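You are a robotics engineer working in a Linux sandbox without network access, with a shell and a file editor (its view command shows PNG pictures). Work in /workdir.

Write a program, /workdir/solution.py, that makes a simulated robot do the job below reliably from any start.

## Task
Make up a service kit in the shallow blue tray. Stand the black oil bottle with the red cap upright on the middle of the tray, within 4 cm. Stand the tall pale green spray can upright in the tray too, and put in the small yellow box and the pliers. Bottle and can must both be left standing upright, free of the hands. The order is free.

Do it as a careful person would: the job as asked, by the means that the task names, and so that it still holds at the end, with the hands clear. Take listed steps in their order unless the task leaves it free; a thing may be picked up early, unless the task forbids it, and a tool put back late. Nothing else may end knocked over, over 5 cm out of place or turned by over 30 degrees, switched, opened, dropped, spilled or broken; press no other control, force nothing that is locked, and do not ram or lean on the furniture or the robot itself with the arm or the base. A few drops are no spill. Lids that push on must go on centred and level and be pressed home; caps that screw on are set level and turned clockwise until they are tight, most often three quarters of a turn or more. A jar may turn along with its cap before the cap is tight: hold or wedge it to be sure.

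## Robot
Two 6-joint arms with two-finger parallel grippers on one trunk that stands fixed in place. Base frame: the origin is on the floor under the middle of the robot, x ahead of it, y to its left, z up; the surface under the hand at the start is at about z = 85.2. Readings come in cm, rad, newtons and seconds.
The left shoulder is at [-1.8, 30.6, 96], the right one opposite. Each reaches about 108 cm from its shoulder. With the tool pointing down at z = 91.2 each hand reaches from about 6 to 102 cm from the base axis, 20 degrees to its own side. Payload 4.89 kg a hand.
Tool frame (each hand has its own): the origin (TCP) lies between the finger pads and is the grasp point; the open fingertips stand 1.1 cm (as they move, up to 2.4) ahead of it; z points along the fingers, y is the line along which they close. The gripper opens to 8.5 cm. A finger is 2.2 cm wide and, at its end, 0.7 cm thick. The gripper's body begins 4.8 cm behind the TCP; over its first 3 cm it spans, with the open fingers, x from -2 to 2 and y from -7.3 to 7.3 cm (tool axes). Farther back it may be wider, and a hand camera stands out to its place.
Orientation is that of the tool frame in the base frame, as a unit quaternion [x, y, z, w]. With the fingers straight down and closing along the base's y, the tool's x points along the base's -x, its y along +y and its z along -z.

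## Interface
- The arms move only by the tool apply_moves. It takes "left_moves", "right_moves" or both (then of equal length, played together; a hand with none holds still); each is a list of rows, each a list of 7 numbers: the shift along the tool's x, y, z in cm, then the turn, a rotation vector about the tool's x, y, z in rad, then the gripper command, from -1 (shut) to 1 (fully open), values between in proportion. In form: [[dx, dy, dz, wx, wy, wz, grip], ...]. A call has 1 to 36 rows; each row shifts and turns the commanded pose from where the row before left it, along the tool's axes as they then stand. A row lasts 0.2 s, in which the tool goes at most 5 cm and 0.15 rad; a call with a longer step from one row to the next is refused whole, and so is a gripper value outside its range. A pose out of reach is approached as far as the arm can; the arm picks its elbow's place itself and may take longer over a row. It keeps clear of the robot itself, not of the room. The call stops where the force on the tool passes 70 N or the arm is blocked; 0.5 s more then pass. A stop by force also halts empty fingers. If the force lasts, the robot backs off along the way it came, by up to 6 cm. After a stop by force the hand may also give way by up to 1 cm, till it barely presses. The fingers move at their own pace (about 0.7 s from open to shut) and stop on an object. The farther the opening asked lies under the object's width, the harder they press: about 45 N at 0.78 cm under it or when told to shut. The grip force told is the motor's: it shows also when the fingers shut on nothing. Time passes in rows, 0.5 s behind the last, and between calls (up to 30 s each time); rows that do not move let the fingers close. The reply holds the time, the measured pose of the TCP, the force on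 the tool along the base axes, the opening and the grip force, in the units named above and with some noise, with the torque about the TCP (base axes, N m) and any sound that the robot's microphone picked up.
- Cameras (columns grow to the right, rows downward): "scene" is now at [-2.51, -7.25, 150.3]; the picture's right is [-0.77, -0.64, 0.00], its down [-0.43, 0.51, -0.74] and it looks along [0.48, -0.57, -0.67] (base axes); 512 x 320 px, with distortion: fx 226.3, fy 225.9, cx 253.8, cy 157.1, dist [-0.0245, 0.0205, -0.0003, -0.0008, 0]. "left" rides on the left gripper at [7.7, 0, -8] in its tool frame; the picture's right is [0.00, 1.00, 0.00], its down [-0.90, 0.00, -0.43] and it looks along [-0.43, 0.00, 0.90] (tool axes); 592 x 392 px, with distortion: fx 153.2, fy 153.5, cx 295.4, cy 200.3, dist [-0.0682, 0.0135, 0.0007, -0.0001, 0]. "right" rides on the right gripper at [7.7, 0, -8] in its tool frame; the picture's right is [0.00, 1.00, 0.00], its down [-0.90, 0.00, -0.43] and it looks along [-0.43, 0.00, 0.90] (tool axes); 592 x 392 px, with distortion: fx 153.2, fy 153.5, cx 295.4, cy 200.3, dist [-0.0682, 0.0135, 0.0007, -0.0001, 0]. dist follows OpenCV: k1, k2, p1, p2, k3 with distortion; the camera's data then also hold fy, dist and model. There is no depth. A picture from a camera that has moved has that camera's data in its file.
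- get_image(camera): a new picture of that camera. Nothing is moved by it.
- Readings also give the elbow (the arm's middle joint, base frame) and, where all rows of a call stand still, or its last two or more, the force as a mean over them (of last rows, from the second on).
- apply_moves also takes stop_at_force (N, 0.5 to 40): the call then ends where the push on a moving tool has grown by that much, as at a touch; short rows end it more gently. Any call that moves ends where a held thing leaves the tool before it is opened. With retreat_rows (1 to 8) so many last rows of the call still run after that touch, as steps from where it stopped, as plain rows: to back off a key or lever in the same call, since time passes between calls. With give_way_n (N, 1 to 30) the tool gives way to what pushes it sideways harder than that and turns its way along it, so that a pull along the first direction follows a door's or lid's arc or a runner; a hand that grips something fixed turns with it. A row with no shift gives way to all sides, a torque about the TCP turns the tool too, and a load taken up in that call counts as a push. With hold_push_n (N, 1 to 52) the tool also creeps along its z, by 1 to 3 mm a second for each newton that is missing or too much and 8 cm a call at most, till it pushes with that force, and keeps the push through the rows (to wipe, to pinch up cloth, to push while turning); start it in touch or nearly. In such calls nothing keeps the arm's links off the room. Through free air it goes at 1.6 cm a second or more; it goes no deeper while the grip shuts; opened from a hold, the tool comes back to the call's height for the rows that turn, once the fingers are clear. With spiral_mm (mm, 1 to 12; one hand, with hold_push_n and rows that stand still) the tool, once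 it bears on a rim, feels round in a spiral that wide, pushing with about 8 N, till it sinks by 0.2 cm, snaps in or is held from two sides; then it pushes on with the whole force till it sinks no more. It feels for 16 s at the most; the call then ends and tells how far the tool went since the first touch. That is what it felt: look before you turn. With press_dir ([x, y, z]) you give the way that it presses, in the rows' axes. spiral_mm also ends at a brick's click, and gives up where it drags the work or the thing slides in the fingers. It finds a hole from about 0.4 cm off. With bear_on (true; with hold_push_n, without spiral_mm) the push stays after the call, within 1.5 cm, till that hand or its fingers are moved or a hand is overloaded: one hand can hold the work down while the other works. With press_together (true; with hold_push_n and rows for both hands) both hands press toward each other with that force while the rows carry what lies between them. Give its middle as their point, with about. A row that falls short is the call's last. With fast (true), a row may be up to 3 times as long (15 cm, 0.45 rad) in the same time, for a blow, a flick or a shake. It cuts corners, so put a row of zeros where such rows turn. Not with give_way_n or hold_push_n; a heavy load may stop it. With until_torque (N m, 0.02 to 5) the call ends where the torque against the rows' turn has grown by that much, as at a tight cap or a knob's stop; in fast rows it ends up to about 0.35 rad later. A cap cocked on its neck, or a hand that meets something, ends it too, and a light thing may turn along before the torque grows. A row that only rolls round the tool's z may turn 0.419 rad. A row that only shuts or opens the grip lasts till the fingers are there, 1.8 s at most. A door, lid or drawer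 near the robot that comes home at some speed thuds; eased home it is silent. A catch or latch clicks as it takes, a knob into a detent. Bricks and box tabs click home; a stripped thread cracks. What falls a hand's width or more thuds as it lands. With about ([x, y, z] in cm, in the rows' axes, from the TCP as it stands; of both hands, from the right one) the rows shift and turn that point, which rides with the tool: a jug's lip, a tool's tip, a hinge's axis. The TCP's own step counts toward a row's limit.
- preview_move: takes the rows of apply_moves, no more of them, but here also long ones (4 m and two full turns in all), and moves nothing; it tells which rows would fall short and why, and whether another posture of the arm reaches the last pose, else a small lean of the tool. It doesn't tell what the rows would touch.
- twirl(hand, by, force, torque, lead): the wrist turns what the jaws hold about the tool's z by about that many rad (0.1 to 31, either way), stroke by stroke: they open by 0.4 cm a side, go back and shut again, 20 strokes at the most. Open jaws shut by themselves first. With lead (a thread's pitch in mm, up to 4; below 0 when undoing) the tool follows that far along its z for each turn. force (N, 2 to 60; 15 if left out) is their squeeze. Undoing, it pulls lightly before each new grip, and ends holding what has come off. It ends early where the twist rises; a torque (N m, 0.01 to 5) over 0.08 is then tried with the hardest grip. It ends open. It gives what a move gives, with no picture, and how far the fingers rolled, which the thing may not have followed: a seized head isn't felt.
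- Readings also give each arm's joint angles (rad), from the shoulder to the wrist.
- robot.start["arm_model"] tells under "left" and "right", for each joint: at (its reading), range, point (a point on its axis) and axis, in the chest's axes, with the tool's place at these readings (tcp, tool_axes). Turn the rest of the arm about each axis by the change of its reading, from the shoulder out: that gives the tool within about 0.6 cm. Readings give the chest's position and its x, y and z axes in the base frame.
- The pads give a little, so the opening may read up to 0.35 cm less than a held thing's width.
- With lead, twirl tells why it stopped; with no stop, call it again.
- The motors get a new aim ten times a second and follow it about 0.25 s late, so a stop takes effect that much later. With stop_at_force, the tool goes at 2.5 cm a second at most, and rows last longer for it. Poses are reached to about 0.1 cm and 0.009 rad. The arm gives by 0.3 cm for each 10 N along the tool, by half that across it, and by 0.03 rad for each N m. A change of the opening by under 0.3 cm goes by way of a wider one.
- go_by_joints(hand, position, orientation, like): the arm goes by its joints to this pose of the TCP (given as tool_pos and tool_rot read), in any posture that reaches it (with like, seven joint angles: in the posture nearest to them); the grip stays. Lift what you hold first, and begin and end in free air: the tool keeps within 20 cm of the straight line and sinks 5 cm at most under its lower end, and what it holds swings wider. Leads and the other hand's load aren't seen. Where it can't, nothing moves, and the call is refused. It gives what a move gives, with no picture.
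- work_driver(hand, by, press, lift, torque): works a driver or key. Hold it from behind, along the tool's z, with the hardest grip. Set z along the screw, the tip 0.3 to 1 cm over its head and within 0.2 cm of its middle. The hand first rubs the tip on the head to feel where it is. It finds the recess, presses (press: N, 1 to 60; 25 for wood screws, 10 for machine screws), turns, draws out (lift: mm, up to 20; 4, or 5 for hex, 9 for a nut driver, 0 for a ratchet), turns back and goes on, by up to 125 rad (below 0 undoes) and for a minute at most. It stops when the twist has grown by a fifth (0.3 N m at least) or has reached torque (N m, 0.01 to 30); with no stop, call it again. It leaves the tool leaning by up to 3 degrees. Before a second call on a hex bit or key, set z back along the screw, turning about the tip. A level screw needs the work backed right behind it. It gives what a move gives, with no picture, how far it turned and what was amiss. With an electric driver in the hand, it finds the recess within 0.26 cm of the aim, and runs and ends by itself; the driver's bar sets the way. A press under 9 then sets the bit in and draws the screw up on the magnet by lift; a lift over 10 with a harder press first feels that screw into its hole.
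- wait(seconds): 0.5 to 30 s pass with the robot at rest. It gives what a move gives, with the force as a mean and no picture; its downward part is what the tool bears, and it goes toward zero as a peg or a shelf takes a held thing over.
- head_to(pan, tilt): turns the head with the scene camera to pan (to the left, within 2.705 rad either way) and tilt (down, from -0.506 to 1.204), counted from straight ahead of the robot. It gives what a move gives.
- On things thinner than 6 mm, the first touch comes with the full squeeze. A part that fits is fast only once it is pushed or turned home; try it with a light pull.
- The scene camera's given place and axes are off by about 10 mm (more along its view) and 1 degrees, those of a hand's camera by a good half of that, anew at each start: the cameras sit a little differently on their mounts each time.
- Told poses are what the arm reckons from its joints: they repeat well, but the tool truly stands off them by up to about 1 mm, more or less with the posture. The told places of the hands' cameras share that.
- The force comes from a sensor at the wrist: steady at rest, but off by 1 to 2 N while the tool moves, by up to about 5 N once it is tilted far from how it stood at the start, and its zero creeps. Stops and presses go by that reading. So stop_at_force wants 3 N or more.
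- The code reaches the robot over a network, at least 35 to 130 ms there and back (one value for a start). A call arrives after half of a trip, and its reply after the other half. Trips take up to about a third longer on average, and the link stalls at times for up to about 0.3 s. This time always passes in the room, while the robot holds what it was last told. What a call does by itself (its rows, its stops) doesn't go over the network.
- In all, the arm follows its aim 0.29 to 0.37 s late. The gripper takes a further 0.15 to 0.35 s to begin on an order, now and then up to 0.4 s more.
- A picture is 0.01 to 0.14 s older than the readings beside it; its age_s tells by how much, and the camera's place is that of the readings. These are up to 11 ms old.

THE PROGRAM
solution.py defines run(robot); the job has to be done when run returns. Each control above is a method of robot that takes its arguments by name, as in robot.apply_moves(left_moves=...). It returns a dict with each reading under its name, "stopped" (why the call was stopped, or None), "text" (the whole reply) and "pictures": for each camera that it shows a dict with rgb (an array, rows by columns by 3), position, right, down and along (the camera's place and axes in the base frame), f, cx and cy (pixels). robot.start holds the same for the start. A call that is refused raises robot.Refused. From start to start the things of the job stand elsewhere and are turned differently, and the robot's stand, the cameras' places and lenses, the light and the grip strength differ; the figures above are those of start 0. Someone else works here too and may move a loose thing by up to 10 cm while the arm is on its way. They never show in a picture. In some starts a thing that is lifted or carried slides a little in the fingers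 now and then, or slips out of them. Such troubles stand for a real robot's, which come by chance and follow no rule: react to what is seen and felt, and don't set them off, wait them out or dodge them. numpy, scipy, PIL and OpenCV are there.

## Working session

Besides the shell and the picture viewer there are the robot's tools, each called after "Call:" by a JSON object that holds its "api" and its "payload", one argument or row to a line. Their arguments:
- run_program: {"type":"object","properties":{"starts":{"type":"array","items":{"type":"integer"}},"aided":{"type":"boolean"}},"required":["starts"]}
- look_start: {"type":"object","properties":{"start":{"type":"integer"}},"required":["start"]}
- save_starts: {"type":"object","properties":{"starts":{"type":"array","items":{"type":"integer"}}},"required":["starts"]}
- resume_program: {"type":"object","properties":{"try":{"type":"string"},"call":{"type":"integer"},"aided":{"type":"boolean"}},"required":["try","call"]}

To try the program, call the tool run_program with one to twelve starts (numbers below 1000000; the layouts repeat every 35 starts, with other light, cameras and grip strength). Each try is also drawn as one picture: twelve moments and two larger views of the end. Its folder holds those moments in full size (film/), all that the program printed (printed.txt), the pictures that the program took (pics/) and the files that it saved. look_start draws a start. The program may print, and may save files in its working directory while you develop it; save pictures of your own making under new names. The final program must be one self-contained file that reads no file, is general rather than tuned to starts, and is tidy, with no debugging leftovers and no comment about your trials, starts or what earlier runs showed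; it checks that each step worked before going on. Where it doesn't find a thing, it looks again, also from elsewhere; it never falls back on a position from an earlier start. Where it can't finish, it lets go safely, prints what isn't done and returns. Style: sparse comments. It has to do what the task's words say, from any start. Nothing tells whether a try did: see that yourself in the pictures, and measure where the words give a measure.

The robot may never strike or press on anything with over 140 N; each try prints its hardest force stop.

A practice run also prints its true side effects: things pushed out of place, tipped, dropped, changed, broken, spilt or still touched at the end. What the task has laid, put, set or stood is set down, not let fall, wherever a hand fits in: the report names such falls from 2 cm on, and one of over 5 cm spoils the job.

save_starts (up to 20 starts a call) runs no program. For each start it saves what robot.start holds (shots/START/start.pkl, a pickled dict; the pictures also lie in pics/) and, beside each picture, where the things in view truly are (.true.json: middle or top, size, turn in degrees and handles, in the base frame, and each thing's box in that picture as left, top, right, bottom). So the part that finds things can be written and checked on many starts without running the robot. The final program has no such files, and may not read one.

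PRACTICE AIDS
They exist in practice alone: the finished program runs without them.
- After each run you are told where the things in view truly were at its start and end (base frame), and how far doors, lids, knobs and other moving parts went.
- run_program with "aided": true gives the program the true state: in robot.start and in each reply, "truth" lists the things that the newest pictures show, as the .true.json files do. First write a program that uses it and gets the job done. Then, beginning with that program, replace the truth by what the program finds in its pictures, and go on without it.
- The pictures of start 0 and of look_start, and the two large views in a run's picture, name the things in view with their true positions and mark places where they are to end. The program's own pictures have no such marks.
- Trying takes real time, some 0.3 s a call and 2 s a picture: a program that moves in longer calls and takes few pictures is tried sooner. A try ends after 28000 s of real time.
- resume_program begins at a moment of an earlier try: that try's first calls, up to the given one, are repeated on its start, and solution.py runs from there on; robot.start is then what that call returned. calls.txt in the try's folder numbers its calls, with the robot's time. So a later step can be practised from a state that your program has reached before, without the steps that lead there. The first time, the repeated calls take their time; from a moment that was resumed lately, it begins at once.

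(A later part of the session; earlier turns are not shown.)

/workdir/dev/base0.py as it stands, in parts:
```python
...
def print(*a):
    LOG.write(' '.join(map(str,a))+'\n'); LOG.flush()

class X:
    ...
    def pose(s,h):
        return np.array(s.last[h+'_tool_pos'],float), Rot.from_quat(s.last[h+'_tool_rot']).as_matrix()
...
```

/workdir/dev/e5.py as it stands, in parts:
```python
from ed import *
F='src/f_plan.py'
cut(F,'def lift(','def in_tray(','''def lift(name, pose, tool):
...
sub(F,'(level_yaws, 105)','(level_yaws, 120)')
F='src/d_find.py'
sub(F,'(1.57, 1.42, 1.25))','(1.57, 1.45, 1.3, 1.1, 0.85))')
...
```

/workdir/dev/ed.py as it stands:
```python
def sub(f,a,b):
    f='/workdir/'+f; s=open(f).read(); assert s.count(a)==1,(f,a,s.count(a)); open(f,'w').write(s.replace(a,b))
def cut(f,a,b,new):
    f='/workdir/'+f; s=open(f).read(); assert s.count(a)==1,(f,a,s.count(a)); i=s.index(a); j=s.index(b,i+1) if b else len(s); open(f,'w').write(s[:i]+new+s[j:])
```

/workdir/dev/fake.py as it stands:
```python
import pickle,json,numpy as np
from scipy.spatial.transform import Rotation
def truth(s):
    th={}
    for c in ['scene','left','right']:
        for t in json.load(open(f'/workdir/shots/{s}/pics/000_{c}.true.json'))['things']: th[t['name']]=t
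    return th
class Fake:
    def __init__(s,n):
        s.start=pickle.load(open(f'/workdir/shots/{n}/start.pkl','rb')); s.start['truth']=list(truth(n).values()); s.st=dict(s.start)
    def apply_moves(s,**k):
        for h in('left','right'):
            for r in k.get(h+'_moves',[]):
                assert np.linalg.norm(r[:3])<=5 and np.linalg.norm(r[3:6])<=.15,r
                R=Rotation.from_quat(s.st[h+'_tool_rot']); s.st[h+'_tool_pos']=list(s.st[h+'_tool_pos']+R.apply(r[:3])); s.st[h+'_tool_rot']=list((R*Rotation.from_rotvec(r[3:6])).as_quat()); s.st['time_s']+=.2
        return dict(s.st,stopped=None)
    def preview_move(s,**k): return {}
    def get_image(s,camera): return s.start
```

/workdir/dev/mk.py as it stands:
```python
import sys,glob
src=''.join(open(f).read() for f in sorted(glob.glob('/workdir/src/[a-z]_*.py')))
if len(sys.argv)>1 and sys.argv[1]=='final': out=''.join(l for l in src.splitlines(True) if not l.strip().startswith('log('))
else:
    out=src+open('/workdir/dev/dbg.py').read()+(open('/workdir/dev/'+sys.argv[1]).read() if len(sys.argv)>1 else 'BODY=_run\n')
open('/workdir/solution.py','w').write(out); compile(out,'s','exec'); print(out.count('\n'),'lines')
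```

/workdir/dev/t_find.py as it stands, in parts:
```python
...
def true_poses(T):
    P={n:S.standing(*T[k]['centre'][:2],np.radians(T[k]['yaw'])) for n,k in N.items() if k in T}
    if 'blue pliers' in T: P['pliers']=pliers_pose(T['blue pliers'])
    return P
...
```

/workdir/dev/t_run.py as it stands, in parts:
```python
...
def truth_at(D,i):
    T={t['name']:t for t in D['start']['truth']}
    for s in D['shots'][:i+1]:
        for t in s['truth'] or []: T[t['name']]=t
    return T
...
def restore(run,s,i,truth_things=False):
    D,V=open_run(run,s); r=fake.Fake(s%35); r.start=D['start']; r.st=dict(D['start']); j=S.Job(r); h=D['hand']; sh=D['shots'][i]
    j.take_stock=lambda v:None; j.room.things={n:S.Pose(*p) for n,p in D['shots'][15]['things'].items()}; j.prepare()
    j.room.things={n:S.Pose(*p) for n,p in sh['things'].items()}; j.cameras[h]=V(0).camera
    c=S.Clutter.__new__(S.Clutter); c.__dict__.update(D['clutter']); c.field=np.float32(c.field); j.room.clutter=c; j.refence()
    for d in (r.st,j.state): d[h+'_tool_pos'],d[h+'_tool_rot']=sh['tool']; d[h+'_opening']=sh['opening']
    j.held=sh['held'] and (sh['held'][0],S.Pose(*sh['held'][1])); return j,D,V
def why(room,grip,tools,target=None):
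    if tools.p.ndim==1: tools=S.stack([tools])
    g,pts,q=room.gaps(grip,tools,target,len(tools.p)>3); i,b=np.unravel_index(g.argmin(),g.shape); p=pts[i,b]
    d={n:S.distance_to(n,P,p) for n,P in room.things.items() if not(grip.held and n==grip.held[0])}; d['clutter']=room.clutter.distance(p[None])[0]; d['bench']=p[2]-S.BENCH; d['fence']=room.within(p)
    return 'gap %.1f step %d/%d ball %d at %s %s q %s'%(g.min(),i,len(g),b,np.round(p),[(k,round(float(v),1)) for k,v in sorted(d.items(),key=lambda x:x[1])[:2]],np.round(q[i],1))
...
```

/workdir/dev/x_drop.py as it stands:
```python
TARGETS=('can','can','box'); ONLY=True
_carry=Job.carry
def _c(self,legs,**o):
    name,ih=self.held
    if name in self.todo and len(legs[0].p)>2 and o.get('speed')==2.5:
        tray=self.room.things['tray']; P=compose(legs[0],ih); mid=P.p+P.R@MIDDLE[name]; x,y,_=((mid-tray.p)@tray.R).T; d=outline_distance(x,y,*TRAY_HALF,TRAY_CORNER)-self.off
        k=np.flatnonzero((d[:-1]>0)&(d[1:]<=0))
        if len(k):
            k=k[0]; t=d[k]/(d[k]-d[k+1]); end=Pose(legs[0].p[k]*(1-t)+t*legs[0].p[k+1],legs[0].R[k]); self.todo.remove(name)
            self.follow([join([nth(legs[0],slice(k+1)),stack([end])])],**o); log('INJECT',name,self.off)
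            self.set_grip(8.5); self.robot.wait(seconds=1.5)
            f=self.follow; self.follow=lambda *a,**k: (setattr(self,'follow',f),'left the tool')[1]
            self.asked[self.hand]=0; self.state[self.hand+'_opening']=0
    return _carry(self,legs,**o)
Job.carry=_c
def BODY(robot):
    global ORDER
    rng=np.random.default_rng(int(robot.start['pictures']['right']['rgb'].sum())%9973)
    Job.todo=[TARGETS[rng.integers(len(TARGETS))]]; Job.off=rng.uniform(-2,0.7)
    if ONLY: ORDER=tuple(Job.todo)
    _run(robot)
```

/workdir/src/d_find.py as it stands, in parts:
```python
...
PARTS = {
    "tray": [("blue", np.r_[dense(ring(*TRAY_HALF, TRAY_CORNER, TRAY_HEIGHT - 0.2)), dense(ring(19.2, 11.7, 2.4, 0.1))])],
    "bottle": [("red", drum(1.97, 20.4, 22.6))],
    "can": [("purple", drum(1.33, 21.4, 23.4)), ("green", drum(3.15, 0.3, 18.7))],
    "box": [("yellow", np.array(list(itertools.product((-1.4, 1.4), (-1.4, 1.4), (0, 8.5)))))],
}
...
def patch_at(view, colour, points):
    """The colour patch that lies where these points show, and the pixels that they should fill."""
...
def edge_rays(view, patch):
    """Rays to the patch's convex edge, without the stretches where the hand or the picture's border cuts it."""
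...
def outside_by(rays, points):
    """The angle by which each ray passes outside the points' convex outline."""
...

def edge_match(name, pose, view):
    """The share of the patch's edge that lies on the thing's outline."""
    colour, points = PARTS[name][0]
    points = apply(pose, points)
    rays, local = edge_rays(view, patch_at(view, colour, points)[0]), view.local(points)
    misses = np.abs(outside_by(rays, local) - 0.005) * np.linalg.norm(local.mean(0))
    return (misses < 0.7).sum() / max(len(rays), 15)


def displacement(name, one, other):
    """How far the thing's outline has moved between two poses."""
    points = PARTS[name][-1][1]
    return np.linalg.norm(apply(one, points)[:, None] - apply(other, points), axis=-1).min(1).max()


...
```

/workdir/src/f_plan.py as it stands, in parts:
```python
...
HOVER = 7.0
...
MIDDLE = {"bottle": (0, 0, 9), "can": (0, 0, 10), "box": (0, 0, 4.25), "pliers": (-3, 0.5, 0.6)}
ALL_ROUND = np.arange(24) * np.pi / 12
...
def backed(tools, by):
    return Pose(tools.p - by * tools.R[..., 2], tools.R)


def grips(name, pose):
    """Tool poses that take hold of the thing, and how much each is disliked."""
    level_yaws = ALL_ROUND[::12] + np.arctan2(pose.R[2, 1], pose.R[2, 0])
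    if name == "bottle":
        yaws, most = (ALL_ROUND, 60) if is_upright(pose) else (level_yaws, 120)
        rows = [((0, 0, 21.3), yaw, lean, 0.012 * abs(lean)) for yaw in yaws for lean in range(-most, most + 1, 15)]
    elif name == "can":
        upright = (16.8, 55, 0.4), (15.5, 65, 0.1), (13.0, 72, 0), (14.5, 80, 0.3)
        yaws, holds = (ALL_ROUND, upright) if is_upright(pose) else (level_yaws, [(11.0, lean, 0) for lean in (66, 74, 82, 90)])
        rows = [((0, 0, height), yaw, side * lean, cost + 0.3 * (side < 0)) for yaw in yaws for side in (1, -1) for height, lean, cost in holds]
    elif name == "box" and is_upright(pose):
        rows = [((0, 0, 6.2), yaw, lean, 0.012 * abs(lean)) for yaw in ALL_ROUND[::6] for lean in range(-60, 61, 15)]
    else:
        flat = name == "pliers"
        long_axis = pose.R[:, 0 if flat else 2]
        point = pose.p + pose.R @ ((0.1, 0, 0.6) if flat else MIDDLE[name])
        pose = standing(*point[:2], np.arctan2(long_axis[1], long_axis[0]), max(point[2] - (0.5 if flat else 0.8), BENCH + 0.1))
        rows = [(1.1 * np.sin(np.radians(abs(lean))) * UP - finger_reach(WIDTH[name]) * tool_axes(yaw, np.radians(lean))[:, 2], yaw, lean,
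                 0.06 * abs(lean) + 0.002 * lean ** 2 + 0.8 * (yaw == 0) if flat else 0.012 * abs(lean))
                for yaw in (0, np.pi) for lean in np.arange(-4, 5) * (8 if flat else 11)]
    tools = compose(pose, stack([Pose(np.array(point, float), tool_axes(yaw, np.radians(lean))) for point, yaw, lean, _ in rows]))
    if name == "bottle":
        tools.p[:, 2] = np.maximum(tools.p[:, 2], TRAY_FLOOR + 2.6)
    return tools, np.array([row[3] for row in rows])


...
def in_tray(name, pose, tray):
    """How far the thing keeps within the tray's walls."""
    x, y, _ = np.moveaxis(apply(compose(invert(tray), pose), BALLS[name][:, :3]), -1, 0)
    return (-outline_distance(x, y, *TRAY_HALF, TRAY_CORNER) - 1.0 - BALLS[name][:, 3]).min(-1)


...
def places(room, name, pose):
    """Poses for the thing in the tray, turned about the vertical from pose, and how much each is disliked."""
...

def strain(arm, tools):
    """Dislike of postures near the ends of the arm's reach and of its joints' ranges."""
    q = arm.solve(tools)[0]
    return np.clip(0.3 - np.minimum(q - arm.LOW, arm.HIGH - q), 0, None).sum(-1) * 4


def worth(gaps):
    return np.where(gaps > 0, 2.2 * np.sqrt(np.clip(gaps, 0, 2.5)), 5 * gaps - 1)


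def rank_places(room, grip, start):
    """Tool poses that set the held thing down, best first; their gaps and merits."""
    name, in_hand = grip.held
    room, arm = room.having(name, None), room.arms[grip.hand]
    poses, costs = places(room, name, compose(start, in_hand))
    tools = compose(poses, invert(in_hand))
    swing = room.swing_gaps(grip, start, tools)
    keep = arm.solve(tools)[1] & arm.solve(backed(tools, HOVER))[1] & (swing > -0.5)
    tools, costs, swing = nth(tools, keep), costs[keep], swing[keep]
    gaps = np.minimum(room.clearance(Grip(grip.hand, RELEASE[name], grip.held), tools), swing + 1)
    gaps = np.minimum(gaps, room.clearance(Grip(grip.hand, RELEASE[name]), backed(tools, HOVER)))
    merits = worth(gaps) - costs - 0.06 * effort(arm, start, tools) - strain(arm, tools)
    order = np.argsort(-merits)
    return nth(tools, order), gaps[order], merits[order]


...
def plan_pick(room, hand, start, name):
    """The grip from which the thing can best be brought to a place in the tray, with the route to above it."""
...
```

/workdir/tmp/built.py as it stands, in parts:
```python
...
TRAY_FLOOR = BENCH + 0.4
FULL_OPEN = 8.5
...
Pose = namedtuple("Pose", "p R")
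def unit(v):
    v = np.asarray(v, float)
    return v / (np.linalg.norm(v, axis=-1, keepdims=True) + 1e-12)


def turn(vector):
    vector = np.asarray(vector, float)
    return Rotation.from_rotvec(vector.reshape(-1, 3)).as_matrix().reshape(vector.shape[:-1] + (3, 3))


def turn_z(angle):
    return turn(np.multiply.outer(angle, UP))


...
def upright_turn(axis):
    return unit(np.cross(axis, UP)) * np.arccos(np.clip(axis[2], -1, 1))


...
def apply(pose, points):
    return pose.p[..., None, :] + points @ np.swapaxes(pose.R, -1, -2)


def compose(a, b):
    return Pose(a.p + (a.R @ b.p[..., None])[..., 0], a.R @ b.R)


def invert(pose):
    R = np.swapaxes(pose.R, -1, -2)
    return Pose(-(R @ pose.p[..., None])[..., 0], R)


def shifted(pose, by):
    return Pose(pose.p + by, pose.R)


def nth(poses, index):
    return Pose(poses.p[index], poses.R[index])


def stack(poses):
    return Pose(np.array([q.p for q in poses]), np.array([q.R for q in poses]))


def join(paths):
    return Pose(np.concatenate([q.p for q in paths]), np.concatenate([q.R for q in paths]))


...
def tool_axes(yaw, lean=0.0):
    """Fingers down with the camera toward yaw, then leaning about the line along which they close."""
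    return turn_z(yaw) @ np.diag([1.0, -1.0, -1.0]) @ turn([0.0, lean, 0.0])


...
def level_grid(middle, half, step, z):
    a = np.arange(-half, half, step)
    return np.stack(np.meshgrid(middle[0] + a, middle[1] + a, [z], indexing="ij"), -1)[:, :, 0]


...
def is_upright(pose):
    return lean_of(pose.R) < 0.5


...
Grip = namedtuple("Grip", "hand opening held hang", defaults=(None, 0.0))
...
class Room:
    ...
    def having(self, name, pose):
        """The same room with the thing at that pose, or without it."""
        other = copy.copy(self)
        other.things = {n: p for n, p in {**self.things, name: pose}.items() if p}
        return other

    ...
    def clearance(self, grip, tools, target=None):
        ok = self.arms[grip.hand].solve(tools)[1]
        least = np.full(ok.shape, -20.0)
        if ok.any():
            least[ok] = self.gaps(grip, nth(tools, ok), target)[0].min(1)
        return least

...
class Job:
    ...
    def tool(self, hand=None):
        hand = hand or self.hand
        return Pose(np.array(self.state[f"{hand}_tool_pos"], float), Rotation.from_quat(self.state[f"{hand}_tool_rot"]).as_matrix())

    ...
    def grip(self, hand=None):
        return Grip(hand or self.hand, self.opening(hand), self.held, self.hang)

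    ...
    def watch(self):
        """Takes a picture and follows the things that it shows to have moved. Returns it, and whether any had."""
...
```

View /workdir/v/m.png

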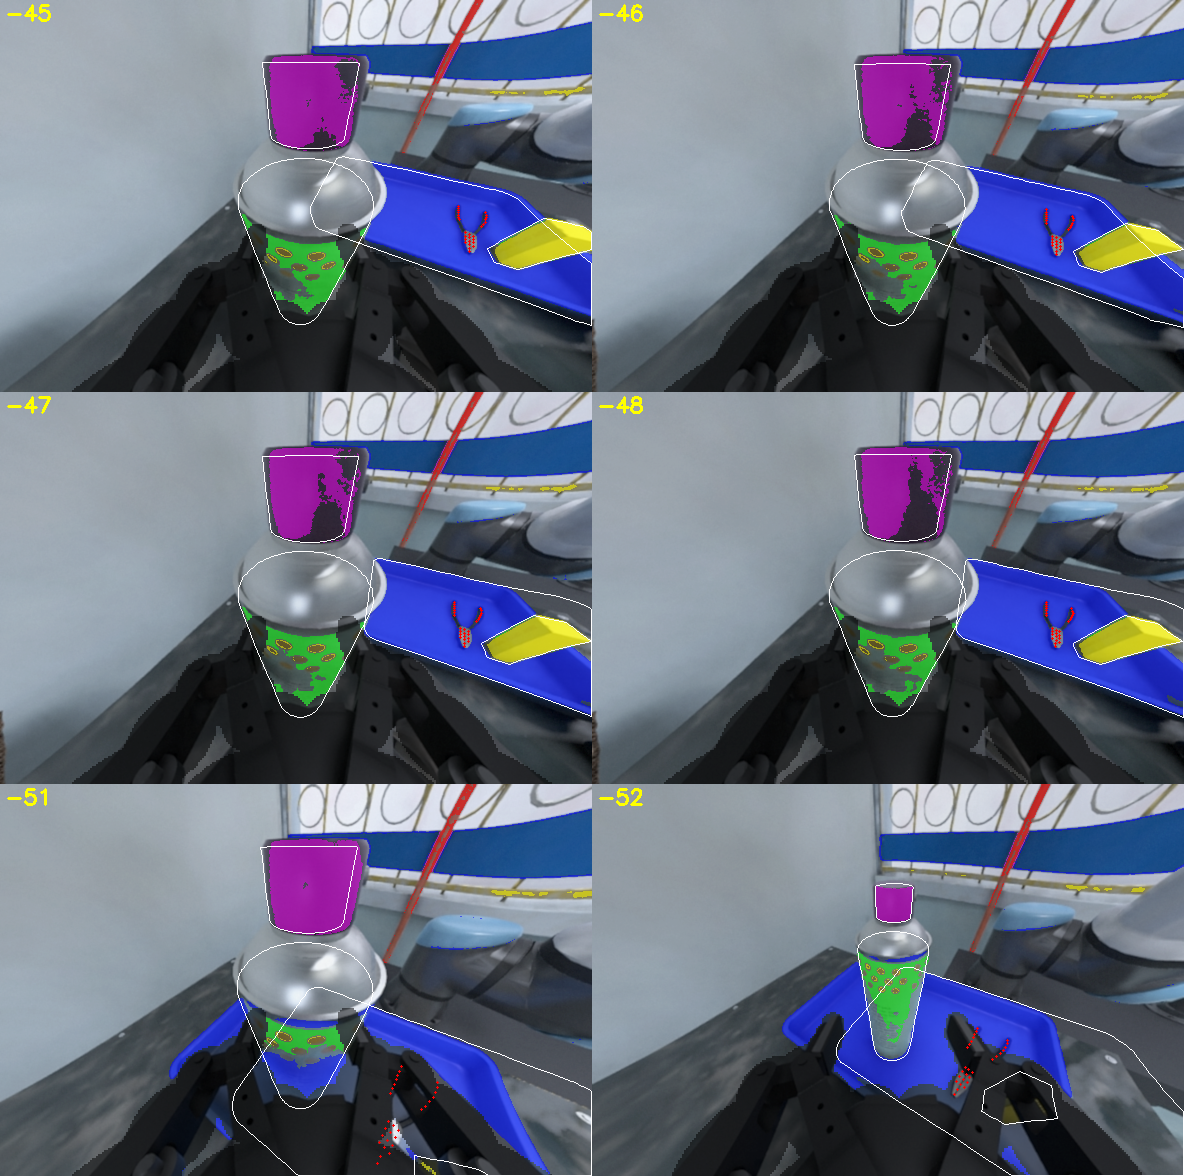

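```bash
cd /workdir/dev && python - <<'E'
from ed import *
cut('src/d_find.py','def edge_match(','def displacement(','''def edge_match(name, pose, view):
    """How well the patch's edge lies on the thing's outline. What falls short of it may be hidden, and doesn't count."""
    colour, points = PARTS[name][0]
    points = apply(pose, points)
    rays, local = edge_rays(view, patch_at(view, colour, points)[0]), view.local(points)
    misses = (outside_by(rays, local) - 0.005) * np.linalg.norm(local.mean(0))
    hits = 3 + (np.abs(misses) < 0.7).sum()
    return hits / (hits + 4 * (misses > 1.0).sum())


''')
E
cat > t_traymove.py <<'E'
from t_run import *
rng=np.random.default_rng(0)
for run,s in (('031',175),('031',177),('031',184),('031',185),('029',172),('028',146)):
    j,D,V=restore(run,s,16); T=true_poses(truth_at(D,len(D['shots'])-1))['tray']; low=[]; det=[]; fp=0
    for i in range(15,len(D['shots'])):
        v=V(i); j.look=lambda:v; j.held=None
        j.room.things={'tray':T}; m=j.watch()[1]; fp+=m; low.append(S.edge_match('tray',T,v))
        if i%2: continue
        a=rng.uniform(0,7); j.room.things={'tray':S.shifted(T,rng.uniform(4,9)*np.array([np.cos(a),np.sin(a),0]))}; m=j.watch()[1]
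        det.append('.' if not m else 'ok' if S.displacement('tray',T,j.room.things['tray'])<1.5 else 'BAD')
    print(s,'false',fp,np.sort(low)[:4].round(2),' '.join(det),flush=True)
E
timeout 570 python t_traymove.py
```

```text
175 false 0 [0.75 0.93 0.94 0.94] . . . ok ok . ok . . . . . ok BAD . . BAD . ok ok . . . . . ok ok ok ok . ok
177 false 0 [0.62 0.79 0.86 0.87] . . . . . . ok ok . . . . . . . . . . . . . . . . . .
184 false 0 [0.2  0.24 0.74 0.75] . . . ok ok . . . . . . ok . . ok ok . . . ok ok ok ok ok ok
185 false 0 [0.41 0.47 0.65 0.66] . . . . . . . . . . ok ok ok ok ok ok ok . . ok ok ok . . ok
172 false 0 [0.13 0.17 0.19 0.45] BAD . . . ok ok . ok ok ok ok . . . . . ok
146 false 0 [0.21 0.28 0.45 0.58] . . . . ok ok ok . . . . . . ok ok ok ok ok ok ok ok ok . . ok . . . . . . ok . . . . . ok ok ok ok ok
```

```bash
cd /workdir/dev && cp -r ../src ../tmp/src_031 && python - <<'E'
from ed import *
F='src/f_plan.py'
sub(F,'''        yaws, holds = (ALL_ROUND, upright) if is_upright(pose) else (level_yaws, [(11.0, lean, 0) for lean in (66, 74, 82, 90)])
''','''        lying = [(11.0, lean, 4.0 * (lean > 90)) for lean in (66, 74, 82, 90, 105, 120, 135)]
        yaws, holds = (ALL_ROUND, upright) if is_upright(pose) else (level_yaws, lying)
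''')
sub(F,'''def strain(arm, tools):''','''def can_be_stood_up(in_hand):
    return in_hand.R[..., 2, 2] < 0.1


def lying_places(room, hand, pose):
    """Poses for the fallen can, turned but still lying, and how hard it is to stand it up from each."""
    tray, swing = room.things["tray"], upright_turn(pose.R[:, 2])
    level = Pose(pose.p, turn(swing - unit(swing) * np.pi / 2) @ pose.R)
    R, spots = turn_z(ALL_ROUND) @ level.R, level_grid(tray.p, 12, 3, TRAY_FLOOR + 3.3).reshape(-1, 1, 3)
    poses = Pose((spots - R @ MIDDLE["can"]).reshape(-1, 3), np.tile(R, (len(spots), 1, 1)))
    poses = nth(poses, in_tray("can", poses, tray) > 0.9)
    holds = compose(invert(grips("can", level)[0]), level)
    gaps = [room.clearance(Grip(hand, FULL_OPEN), backed(compose(poses, invert(nth(holds, i))), HOVER / 2))
            for i in np.flatnonzero(can_be_stood_up(holds))]
    return poses, 3.5 - np.sort(worth(np.array(gaps)), 0)[-4:].mean(0)


def strain(arm, tools):''')
sub(F,'''    poses, costs = places(room, name, compose(start, in_hand))
''','''    pose = compose(start, in_hand)
    poses, costs = places(room, name, pose) if name != "can" or can_be_stood_up(in_hand) else lying_places(room, grip.hand, pose)
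''')
E
cat > t_can2.py <<'E'
from t_run import *
def show(p): return p and 'gap %.1f z %s -> can mid %s axis %s toolz %s'%(p.gap,p.tool.R[:,2].round(2),S.apply(p.outcome[1],np.array([[0,0,10.]]))[0].round(1),p.outcome[1].R[:,2].round(2),p.outcome[0].R[:,2].round(2))
for run,s,i in (('031',175,44),('031',176,52),('031',178,36),('031',184,36),('031',177,40)):
    j,D,V=restore(run,s,i); j.held=None; room=j.room; tray=room.things['tray']; start=S.Pose(np.array([50,-55,120.]),S.tool_axes(np.pi))
    print(s,{n:p.p.round().tolist() for n,p in room.things.items()})
    for dy,yaw in ((-12,0),(-8,.3),(-10,-.3)):
        ax=S.unit([-np.cos(yaw),np.sin(yaw),.07]); R=S.turn(-S.upright_turn(ax)); room.things['can']=S.Pose(tray.p+[8.5,dy,3.7],R)
        t=time.time(); p=S.plan_pick(room,j.hand,start,'can'); print('  ',dy,yaw,'%.1fs'%(time.time()-t),show(p))
        if p and not S.is_upright(p.outcome[1]):
            t=time.time(); q=S.plan_pick(room.having('can',p.outcome[1]),j.hand,S.backed(p.outcome[0],7),'can'); print('        then %.1fs'%(time.time()-t),show(q),flush=True)
E
timeout 570 python t_can2.py
```

```text
175 {'tray': [34.0, -53.0, 85.0], 'bottle': [50.0, -31.0, 85.0], 'box': [38.0, -40.0, 86.0], 'can': [59.0, -68.0, 85.0], 'pliers': [36.0, -44.0, 86.0]}
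   -12 0 0.0s None
   -8 0.3 0.6s gap -0.7 z [-0.53  0.17 -0.83] -> can mid [ 37.  -56.5  88.9] axis [ 0.22 -0.98 -0.  ] toolz [ 0.11 -0.49 -0.87]
        then 0.8s gap 0.4 z [ 0.11 -0.49 -0.87] -> can mid [ 37.  -56.5  88.9] axis [ 0.22 -0.98 -0.  ] toolz [ 0.11 -0.49 -0.87]
   -10 -0.3 0.5s gap -0.7 z [-0.53 -0.17 -0.83] -> can mid [ 37.  -56.5  88.9] axis [ 0.3  -0.96 -0.  ] toolz [ 0.15 -0.48 -0.87]
        then 0.8s gap 0.5 z [ 0.15 -0.48 -0.87] -> can mid [ 37.  -56.5  88.9] axis [ 0.3  -0.96 -0.  ] toolz [ 0.15 -0.48 -0.87]
176 {'tray': [34.0, -53.0, 85.0], 'bottle': [50.0, -31.0, 85.0], 'box': [26.0, -40.0, 86.0], 'can': [66.0, -81.0, 85.0], 'pliers': [30.0, -43.0, 86.0]}
   -12 0 0.0s None
   -8 0.3 0.8s gap -1.5 z [-0.53  0.17 -0.83] -> can mid [ 36.8 -50.5  88.9] axis [-0.47  0.88 -0.  ] toolz [-0.23  0.44 -0.87]
        then 1.2s gap 1.0 z [ 0.13 -0.24 -0.96] -> can mid [ 39.2 -65.3  95.6] axis [-0. -0.  1.] toolz [-0.93 -0.25 -0.28]
   -10 -0.3 0.5s gap -0.9 z [-0.53 -0.17 -0.83] -> can mid [ 36.8 -56.5  88.9] axis [-0.22 -0.98 -0.  ] toolz [-0.11 -0.49 -0.87]
        then 0.9s gap 1.1 z [-0.11 -0.49 -0.87] -> can mid [ 36.8 -56.5  88.9] axis [-0.22 -0.98 -0.  ] toolz [-0.11 -0.49 -0.87]
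178 {'tray': [34.0, -53.0, 85.0], 'bottle': [50.0, -31.0, 85.0], 'box': [38.0, -53.0, 87.0], 'can': [74.0, -76.0, 85.0], 'pliers': [37.0, -43.0, 86.0]}
   -12 0 0.0s None
   -8 0.3 0.0s None
   -10 -0.3 0.9s gap -1.5 z [-0.53 -0.17 -0.83] -> can mid [ 34.  -44.2  88.9] axis [-0.68 -0.73 -0.  ] toolz [-0.34 -0.37 -0.87]
        then 1.4s gap 0.4 z [ 0.  0. -1.] -> can mid [ 39.4 -65.   95.6] axis [-0. -0.  1.] toolz [-1.   -0.08 -0.  ]
184 {'tray': [34.0, -75.0, 85.0], 'box': [40.0, -39.0, 95.0], 'bottle': [34.0, -45.0, 85.0], 'can': [55.0, -80.0, 85.0], 'pliers': [37.0, -65.0, 86.0]}
   -12 0 4.3s gap 0.3 z [ 0.21  0.   -0.98] -> can mid [ 29.6 -86.7  95.6] axis [-0. -0.  1.] toolz [-0.92 -0.28 -0.28]
   -8 0.3 1.8s gap 0.2 z [ 0.33 -0.1  -0.94] -> can mid [ 29.6 -86.7  95.6] axis [-0. -0.  1.] toolz [-0.88 -0.23 -0.41]
   -10 -0.3 1.9s gap -0.7 z [ 0.07  0.02 -1.  ] -> can mid [ 38.8 -60.9  95.6] axis [-0. -0.  1.] toolz [-0.99 -0.07 -0.14]
177 {'tray': [31.0, -57.0, 85.0], 'bottle': [50.0, -26.0, 85.0], 'box': [38.0, -69.0, 90.0], 'can': [70.0, -71.0, 85.0], 'pliers': [34.0, -44.0, 86.0]}
   -12 0 0.0s None
   -8 0.3 0.0s None
   -10 -0.3 0.0s None
```

```bash
cd /workdir/dev && cat > t_can3.py <<'E'
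from t_run import *
for run,s,i,dy in (('031',175,44,-12),('031',177,40,-8)):
    j,D,V=restore(run,s,i); j.held=None; room=j.room; tray=room.things['tray']; name='can'
    ax=S.unit([-1,0,.07]); R=S.turn(-S.upright_turn(ax)); room.things['can']=P=S.Pose(tray.p+[8.5,dy,3.7],R)
    tools,c=S.grips(name,P); e=S.Grip(j.hand,8.5)
    for i in range(len(c)):
        T=S.nth(tools,i)
        if T.R[2,2]<-.3: print(T.R[:,2].round(2),T.R[:,0].round(1),why(room,e,T,name),'|',room.clearance(e,S.backed(S.stack([T]),7),name).round(1))
E
python t_can3.py
```

```text
[ 0.34  0.   -0.94] [0.9 0.  0.3] gap -2.9 step 0/1 ball 0 at [ 20. -40.  96.] [('tray', 7.1), ('bench', 10.8)] q [-1.4 -0.4  2.6  2.3  1.2  1.7] | [-2.9]
[ 0.21  0.   -0.98] [1.  0.  0.2] gap -2.8 step 0/1 ball 0 at [ 19. -38.  96.] [('tray', 7.2), ('bench', 10.8)] q [-1.3 -0.3  2.5  2.3  1.4  1.8] | [-2.8]
[ 0.07  0.   -1.  ] [1.  0.  0.1] gap -2.7 step 0/1 ball 0 at [ 19. -37.  96.] [('tray', 7.3), ('bench', 10.8)] q [-1.2 -0.3  2.5  2.2  1.5  2. ] | [-2.7]
[-0.07  0.   -1.  ] [ 1.   0.  -0.1] gap -2.5 step 0/1 ball 0 at [ 18. -36.  96.] [('tray', 7.5), ('bench', 10.8)] q [-1.1 -0.2  2.4  2.2  1.6  2. ] | [-2.5]
[-0.33  0.   -0.95] [ 0.9  0.  -0.3] gap -1.9 step 0/1 ball 0 at [ 17. -34.  96.] [('tray', 8.1), ('bench', 10.8)] q [-0.9 -0.1  2.3  2.   1.8  2.2] | [-1.6]
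[-0.56  0.   -0.83] [ 0.8  0.  -0.6] gap -5.5 step 0/1 ball 55 at [ 43. -65.  93.] [('can', 0.9), ('tray', 4.0)] q [-0.8  0.1  2.2  1.8  2.   2.4] | [-0.6]
[-0.75  0.   -0.66] [ 0.7  0.  -0.8] gap -3.8 step 0/1 ball 55 at [ 44. -65.  89.] [('can', 1.3), ('tray', 1.4)] q [-0.8  0.2  2.   1.6  2.1  2.6] | [0.2]
[ 0.34  0.   -0.94] [-0.9  0.  -0.3] gap -2.9 step 0/1 ball 0 at [ 20. -40.  96.] [('tray', 7.1), ('bench', 10.8)] q [-1.4 -0.4  2.6  2.3  1.2 -1.4] | [-2.9]
[ 0.21  0.   -0.98] [-1.   0.  -0.2] gap -2.8 step 0/1 ball 0 at [ 19. -38.  96.] [('tray', 7.2), ('bench', 10.8)] q [-1.3 -0.3  2.5  2.3  1.4 -1.3] | [-2.8]
[ 0.07  0.   -1.  ] [-1.   0.  -0.1] gap -2.7 step 0/1 ball 0 at [ 19. -37.  96.] [('tray', 7.3), ('bench', 10.8)] q [-1.2 -0.3  2.5  2.2  1.5 -1.2] | [-2.7]
[-0.07  0.   -1.  ] [-1.   0.   0.1] gap -2.5 step 0/1 ball 0 at [ 18. -36.  96.] [('tray', 7.5), ('bench', 10.8)] q [-1.1 -0.2  2.4  2.2  1.6 -1.1] | [-2.5]
[-0.33  0.   -0.95] [-0.9 -0.   0.3] gap -1.9 step 0/1 ball 0 at [ 17. -34.  96.] [('tray', 8.1), ('bench', 10.8)] q [-0.9 -0.1  2.3  2.   1.8 -0.9] | [-1.6]
[-0.56  0.   -0.83] [-0.8 -0.   0.6] gap -1.1 step 0/1 ball 0 at [ 16. -33.  96.] [('tray', 8.9), ('bench', 10.8)] q [-0.8  0.1  2.2  1.8  2.  -0.7] | [-0.6]
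[-0.75  0.   -0.66] [-0.7 -0.   0.8] gap -5.6 step 0/1 ball 54 at [ 42. -65.  93.] [('can', 1.2), ('tray', 5.4)] q [-0.8  0.2  2.   1.6  2.1 -0.6] | [0.2]
[ 0.34  0.   -0.94] [0.9 0.  0.3] gap -3.0 step 0/1 ball 0 at [ 20. -42.  96.] [('tray', 7.0), ('pliers', 10.2)] q [-1.5 -0.5  2.6  2.2  1.2  1.6] | [-3.]
[ 0.21  0.   -0.98] [1.  0.  0.2] gap -3.0 step 0/1 ball 0 at [ 20. -40.  96.] [('tray', 7.0), ('bench', 10.8)] q [-1.4 -0.4  2.6  2.2  1.4  1.7] | [-3.]
[ 0.07  0.   -1.  ] [1.  0.  0.1] gap -3.0 step 0/1 ball 0 at [ 19. -38.  96.] [('tray', 7.0), ('bench', 10.8)] q [-1.3 -0.4  2.5  2.2  1.5  1.9] | [-3.]
[-0.07  0.   -1.  ] [ 1.   0.  -0.1] gap -2.9 step 0/1 ball 0 at [ 19. -37.  96.] [('tray', 7.1), ('bench', 10.8)] q [-1.2 -0.3  2.5  2.2  1.6  2. ] | [-2.9]
[-0.33  0.   -0.95] [ 0.9  0.  -0.3] gap -2.3 step 0/1 ball 0 at [ 18. -35.  96.] [('tray', 7.7), ('bench', 10.8)] q [-1.  -0.1  2.4  2.   1.8  2.2] | [-2.]
[-0.56  0.   -0.83] [ 0.8  0.  -0.6] gap -5.5 step 0/1 ball 55 at [ 40. -65.  93.] [('can', 0.9), ('box', 3.0)] q [-0.9  0.   2.2  1.9  2.   2.4] | [-1.]
[-0.75  0.   -0.66] [ 0.7  0.  -0.8] gap -3.8 step 0/1 ball 55 at [ 41. -65.  89.] [('tray', 1.1), ('can', 1.3)] q [-0.8  0.2  2.1  1.6  2.1  2.5] | [-2.7]
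[ 0.34  0.   -0.94] [-0.9  0.  -0.3] gap -3.0 step 0/1 ball 0 at [ 20. -42.  96.] [('tray', 7.0), ('pliers', 10.2)] q [-1.5 -0.5  2.6  2.2  1.2 -1.5] | [-3.]
[ 0.21  0.   -0.98] [-1.   0.  -0.2] gap -3.0 step 0/1 ball 0 at [ 20. -40.  96.] [('tray', 7.0), ('bench', 10.8)] q [-1.4 -0.4  2.6  2.2  1.4 -1.4] | [-3.]
[ 0.07  0.   -1.  ] [-1.   0.  -0.1] gap -3.0 step 0/1 ball 0 at [ 19. -38.  96.] [('tray', 7.0), ('bench', 10.8)] q [-1.3 -0.4  2.5  2.2  1.5 -1.3] | [-3.]
[-0.07  0.   -1.  ] [-1.   0.   0.1] gap -2.9 step 0/1 ball 0 at [ 19. -37.  96.] [('tray', 7.1), ('bench', 10.8)] q [-1.2 -0.3  2.5  2.2  1.6 -1.2] | [-2.9]
[-0.33  0.   -0.95] [-0.9 -0.   0.3] gap -2.3 step 0/1 ball 0 at [ 18. -35.  96.] [('tray', 7.7), ('bench', 10.8)] q [-1.  -0.1  2.4  2.   1.8 -1. ] | [-2.]
[-0.56  0.   -0.83] [-0.8 -0.   0.6] gap -1.5 step 0/1 ball 0 at [ 17. -33.  96.] [('tray', 8.5), ('bench', 10.8)] q [-0.9  0.   2.2  1.9  2.  -0.8] | [-1.]
[-0.75  0.   -0.66] [-0.7 -0.   0.8] gap -5.6 step 0/1 ball 54 at [ 39. -65.  93.] [('can', 1.2), ('box', 1.9)] q [-0.8  0.2  2.1  1.6  2.1 -0.6] | [-2.7]
```

```bash
cd /workdir && cp tmp/src_031/f_plan.py src/f_plan.py && diff -r tmp/src_031 src; sed -i "s/^TARGETS=.*/TARGETS=('can',); ONLY=False/; s/rng.uniform(-2,0.7)/rng.uniform(-1.9,-1.3)/" dev/x_drop.py; python dev/mk.py x_drop.py
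```

```text
1748 lines
```

Call:
{"api": "run_program", "payload": {
  "starts": [180,184,173,168,171],
  "aided": true
}}

```text
start 180: the program ran to its end; ended at 386 s after 231 calls; force stops 0; side effects: none; picture: runs/032_start180/film.png
truly, at the start (base frame, cm): motor oil bottle middle [40.9, -28.2, 96.3], turned -76.0 degrees; blue tray top [34.9, -66.2, 85.6], turned -89.0 degrees; parts cleaner can middle [62.0, -73.3, 95.7], turned -138.0 degrees; yellow spark plug box middle [32.5, -36.7, 89.4], turned 178.0 degrees; blue parts tray middle [34.9, -66.2, 87.1], turned -89.0 degrees; blue pliers middle [73.0, -55.0, 85.7], turned -180.0 degrees; lid middle [40.9, -28.2, 106.7], turned -76.0 degrees; sliding vice jaw middle [63.0, -24.3, 96.0], slid to 0.8 (shut 0.0, open 8.0); vice handle middle [61.6, -15.0, 86.3], turned to 576.0 degrees (shut 0.0, open 5760.0); oily rag middle [59.1, -51.2, 89.5], turned 130.0 degrees
truly, at the end (base frame, cm): motor oil bottle middle [35.0, -66.2, 96.7], turned -149.0 degrees; blue tray top [34.9, -66.2, 85.6], turned -89.0 degrees; parts cleaner can middle [39.8, -78.2, 96.1], turned 75.0 degrees; yellow spark plug box middle [26.5, -82.1, 88.6], turned -89.0 degrees; blue parts tray middle [34.9, -66.2, 87.1], turned -89.0 degrees; blue pliers middle [35.5, -56.5, 86.1], turned 70.0 degrees; spray button middle [39.8, -78.2, 108.0], slid to -0.0 (shut 0.0, open 0.3); lid middle [35.0, -66.2, 107.1], turned -149.0 degrees
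truly, parts that move: sliding vice jaw slides from 0 (shut) to 80 (open) mm: 8 at the start, 8 to 8 on the way, 8 at the end; vice handle turns from 0 (shut) to 5760 (open) degrees: 576 at the start, 576 to 576 on the way, 576 at the end; spray button slides from 0 (shut) to 3 (open) mm: -0 at the start, -0 to -0 on the way, -0 at the end; pliers handle turns from 0 (shut) to 32 (open) degrees: -0 at the start, -0 to -0 on the way, -0 at the end
Trying again: the can slipped out.
Trying again: something has moved.
Trying again: something has moved.
The kit is complete.

start 184: the program ran to its end; ended at 317 s after 194 calls; force stops 0; side effects: none; picture: runs/032_start184/film.png
truly, at the start (base frame, cm): motor oil bottle middle [34.4, -44.9, 96.3], turned -72.0 degrees; blue tray top [34.3, -74.7, 85.6], turned -88.0 degrees; parts cleaner can middle [55.1, -80.0, 95.7], turned 148.0 degrees; yellow spark plug box middle [32.0, -28.9, 89.4], turned -65.0 degrees; blue parts tray middle [34.3, -74.7, 87.1], turned -88.0 degrees; blue pliers middle [73.0, -60.0, 85.7], turned -180.0 degrees; lid middle [34.4, -44.9, 106.7], turned -72.0 degrees; sliding vice jaw middle [63.0, -29.3, 96.0], slid to 0.8 (shut 0.0, open 8.0); vice handle middle [61.6, -20.0, 86.3], turned to 576.0 degrees (shut 0.0, open 5760.0); oily rag middle [59.1, -56.2, 89.5], turned 130.0 degrees
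truly, at the end (base frame, cm): motor oil bottle middle [34.5, -74.9, 96.7], turned -149.0 degrees; blue tray top [34.2, -74.7, 85.6], turned -88.0 degrees; parts cleaner can middle [29.3, -86.8, 96.1], turned 130.0 degrees; yellow spark plug box middle [37.4, -87.8, 89.8], turned -14.0 degrees; blue parts tray middle [34.2, -74.7, 87.1], turned -88.0 degrees; blue pliers middle [34.6, -64.9, 86.1], turned 70.0 degrees; spray button middle [29.3, -86.8, 108.0], slid to -0.0 (shut 0.0, open 0.3); lid middle [34.5, -74.9, 107.1], turned -149.0 degrees
truly, parts that move: sliding vice jaw slides from 0 (shut) to 80 (open) mm: 8 at the start, 8 to 8 on the way, 8 at the end; vice handle turns from 0 (shut) to 5760 (open) degrees: 576 at the start, 576 to 576 on the way, 576 at the end; spray button slides from 0 (shut) to 3 (open) mm: -0 at the start, -0 to -0 on the way, -0 at the end; pliers handle turns from 0 (shut) to 32 (open) degrees: -0 at the start, -0 to -0 on the way, -0 at the end
Trying again: the can slipped out.
The kit is complete.

start 173: the program ran to its end; ended at 454 s after 281 calls; force stops 0; side effects: none; picture: runs/032_start173/film.png
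truly, at the start (base frame, cm): motor oil bottle middle [50.0, -31.0, 96.3], turned 90.0 degrees; blue tray top [33.5, -68.0, 85.6], turned -81.0 degrees; parts cleaner can middle [70.3, -77.5, 95.7], turned 46.0 degrees; yellow spark plug box middle [22.8, -28.7, 89.4], turned 145.0 degrees; blue parts tray middle [33.5, -68.0, 87.1], turned -81.0 degrees; blue pliers middle [73.0, -55.0, 85.7], turned -180.0 degrees; lid middle [50.0, -31.0, 106.7], turned 90.0 degrees; sliding vice jaw middle [63.0, -24.3, 96.0], slid to 0.8 (shut 0.0, open 8.0); oily rag middle [59.1, -51.2, 89.5], turned 130.0 degrees; vice handle middle [61.6, -15.0, 86.3], turned to 576.0 degrees (shut 0.0, open 5760.0)
truly, at the end (base frame, cm): motor oil bottle middle [34.2, -66.7, 96.7], turned 99.0 degrees; blue tray top [34.3, -67.2, 85.6], turned -84.0 degrees; parts cleaner can middle [38.6, -79.5, 96.1], turned -93.0 degrees; yellow spark plug box middle [27.3, -71.7, 87.1], turned 17.0 degrees; blue parts tray middle [34.3, -67.2, 87.1], turned -84.0 degrees; blue pliers middle [31.9, -55.5, 86.1], turned -132.0 degrees; lid middle [34.2, -66.7, 107.1], turned 99.0 degrees; spray button middle [38.6, -79.5, 108.0], slid to -0.0 (shut 0.0, open 0.3); oily rag middle [59.1, -51.2, 89.5], turned 130.0 degrees; sliding vice jaw middle [63.0, -24.3, 96.0], slid to 0.8 (shut 0.0, open 8.0)
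truly, parts that move: sliding vice jaw slides from 0 (shut) to 80 (open) mm: 8 at the start, 8 to 8 on the way, 8 at the end; vice handle turns from 0 (shut) to 5760 (open) degrees: 576 at the start, 576 to 576 on the way, 576 at the end; spray button slides from 0 (shut) to 3 (open) mm: -0 at the start, -0 to -0 on the way, -0 at the end; pliers handle turns from 0 (shut) to 32 (open) degrees: -0 at the start, -0 to -0 on the way, -0 at the end
Trying again: the pliers has moved.
Trying again: the can slipped out.
Trying again: something has moved.
Trying again: the bottle slipped out.
The kit is complete.

start 168: the program ran to its end; ended at 481 s after 261 calls; force stops 0; side effects: none; picture: runs/032_start168/film.png
truly, at the start (base frame, cm): motor oil bottle middle [44.7, -37.3, 96.3], turned 53.0 degrees; blue tray top [33.1, -70.3, 85.6], turned 79.0 degrees; parts cleaner can middle [69.6, -82.5, 95.7], turned 26.0 degrees; yellow spark plug box middle [22.0, -33.2, 89.4], turned 54.0 degrees; blue parts tray middle [33.1, -70.3, 87.1], turned 79.0 degrees; blue pliers middle [74.0, -63.6, 85.7], turned -8.0 degrees; lid middle [44.7, -37.3, 106.7], turned 53.0 degrees; sliding vice jaw middle [63.0, -29.3, 96.0], slid to 0.8 (shut 0.0, open 8.0); vice handle middle [61.6, -20.0, 86.3], turned to 576.0 degrees (shut 0.0, open 5760.0); oily rag middle [59.1, -56.2, 89.5], turned 130.0 degrees
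truly, at the end (base frame, cm): motor oil bottle middle [33.4, -70.3, 96.7], turned 3.0 degrees; blue tray top [32.9, -69.2, 85.6], turned 80.0 degrees; parts cleaner can middle [36.0, -83.0, 96.1], turned 156.0 degrees; yellow spark plug box middle [22.7, -85.2, 86.9], turned -54.0 degrees; blue parts tray middle [32.9, -69.2, 87.1], turned 80.0 degrees; blue pliers middle [34.9, -58.0, 86.1], turned -151.0 degrees; spray button middle [36.0, -83.0, 108.0], slid to -0.0 (shut 0.0, open 0.3); lid middle [33.4, -70.3, 107.1], turned 3.0 degrees
truly, parts that move: sliding vice jaw slides from 0 (shut) to 80 (open) mm: 8 at the start, 8 to 8 on the way, 8 at the end; vice handle turns from 0 (shut) to 5760 (open) degrees: 576 at the start, 576 to 576 on the way, 576 at the end; spray button slides from 0 (shut) to 3 (open) mm: -0 at the start, -0 to -0 on the way, -0 at the end; pliers handle turns from 0 (shut) to 32 (open) degrees: -0 at the start, -0 to -0 on the way, -0 at the end
Trying again: the can slipped out.
Trying again: something has moved.
Trying again: the fingers missed the box.
Trying again: the fingers missed the box.
The kit is complete.

start 171: the program ran to its end; ended at 505 s after 305 calls; force stops 0; side effects: blue tray was pushed out of place; picture: runs/032_start171/film.png
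truly, at the start (base frame, cm): motor oil bottle middle [51.8, -33.0, 96.3], turned -91.0 degrees; blue tray top [32.3, -71.6, 85.6], turned 104.0 degrees; parts cleaner can middle [60.0, -71.1, 95.7], turned 138.0 degrees; yellow spark plug box middle [30.9, -29.4, 89.4], turned 33.0 degrees; blue parts tray middle [32.3, -71.6, 87.1], turned 104.0 degrees; blue pliers middle [73.2, -61.6, 85.7], turned 14.0 degrees; lid middle [51.8, -33.0, 106.7], turned -91.0 degrees; spray button middle [60.0, -71.1, 107.6], slid to -0.0 (shut 0.0, open 0.3); oily rag middle [59.1, -56.2, 89.5], turned 130.0 degrees; sliding vice jaw middle [63.0, -29.3, 96.0], slid to 0.8 (shut 0.0, open 8.0); vice handle middle [61.6, -20.0, 86.3], turned to 576.0 degrees (shut 0.0, open 5760.0)
truly, at the end (base frame, cm): motor oil bottle middle [27.4, -67.5, 96.7], turned -114.0 degrees; blue tray top [27.5, -67.5, 85.6], turned 127.0 degrees; parts cleaner can middle [39.8, -75.2, 96.1], turned -10.0 degrees; yellow spark plug box middle [32.1, -83.7, 88.8], turned 78.0 degrees; blue parts tray middle [27.5, -67.5, 87.1], turned 127.0 degrees; blue pliers middle [20.1, -58.7, 86.1], turned -87.0 degrees; spray button middle [39.8, -75.2, 108.0], slid to -0.0 (shut 0.0, open 0.3); sliding vice jaw middle [63.0, -29.3, 96.0], slid to 0.8 (shut 0.0, open 8.0); oily rag middle [59.1, -56.2, 89.5], turned 130.0 degrees; lid middle [27.4, -67.5, 107.1], turned -114.0 degrees
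truly, parts that move: spray button slides from 0 (shut) to 3 (open) mm: -0 at the start, -0 to -0 on the way, -0 at the end; sliding vice jaw slides from 0 (shut) to 80 (open) mm: 8 at the start, 8 to 8 on the way, 8 at the end; vice handle turns from 0 (shut) to 5760 (open) degrees: 576 at the start, 576 to 576 on the way, 576 at the end; pliers handle turns from 0 (shut) to 32 (open) degrees: -0 at the start, -0 to -0 on the way, 0 at the end
Trying again: the can slipped out.
Trying again: something has moved.
Trying again: something has moved.
Trying again: the pliers isn't where it was.
The kit is complete.
```

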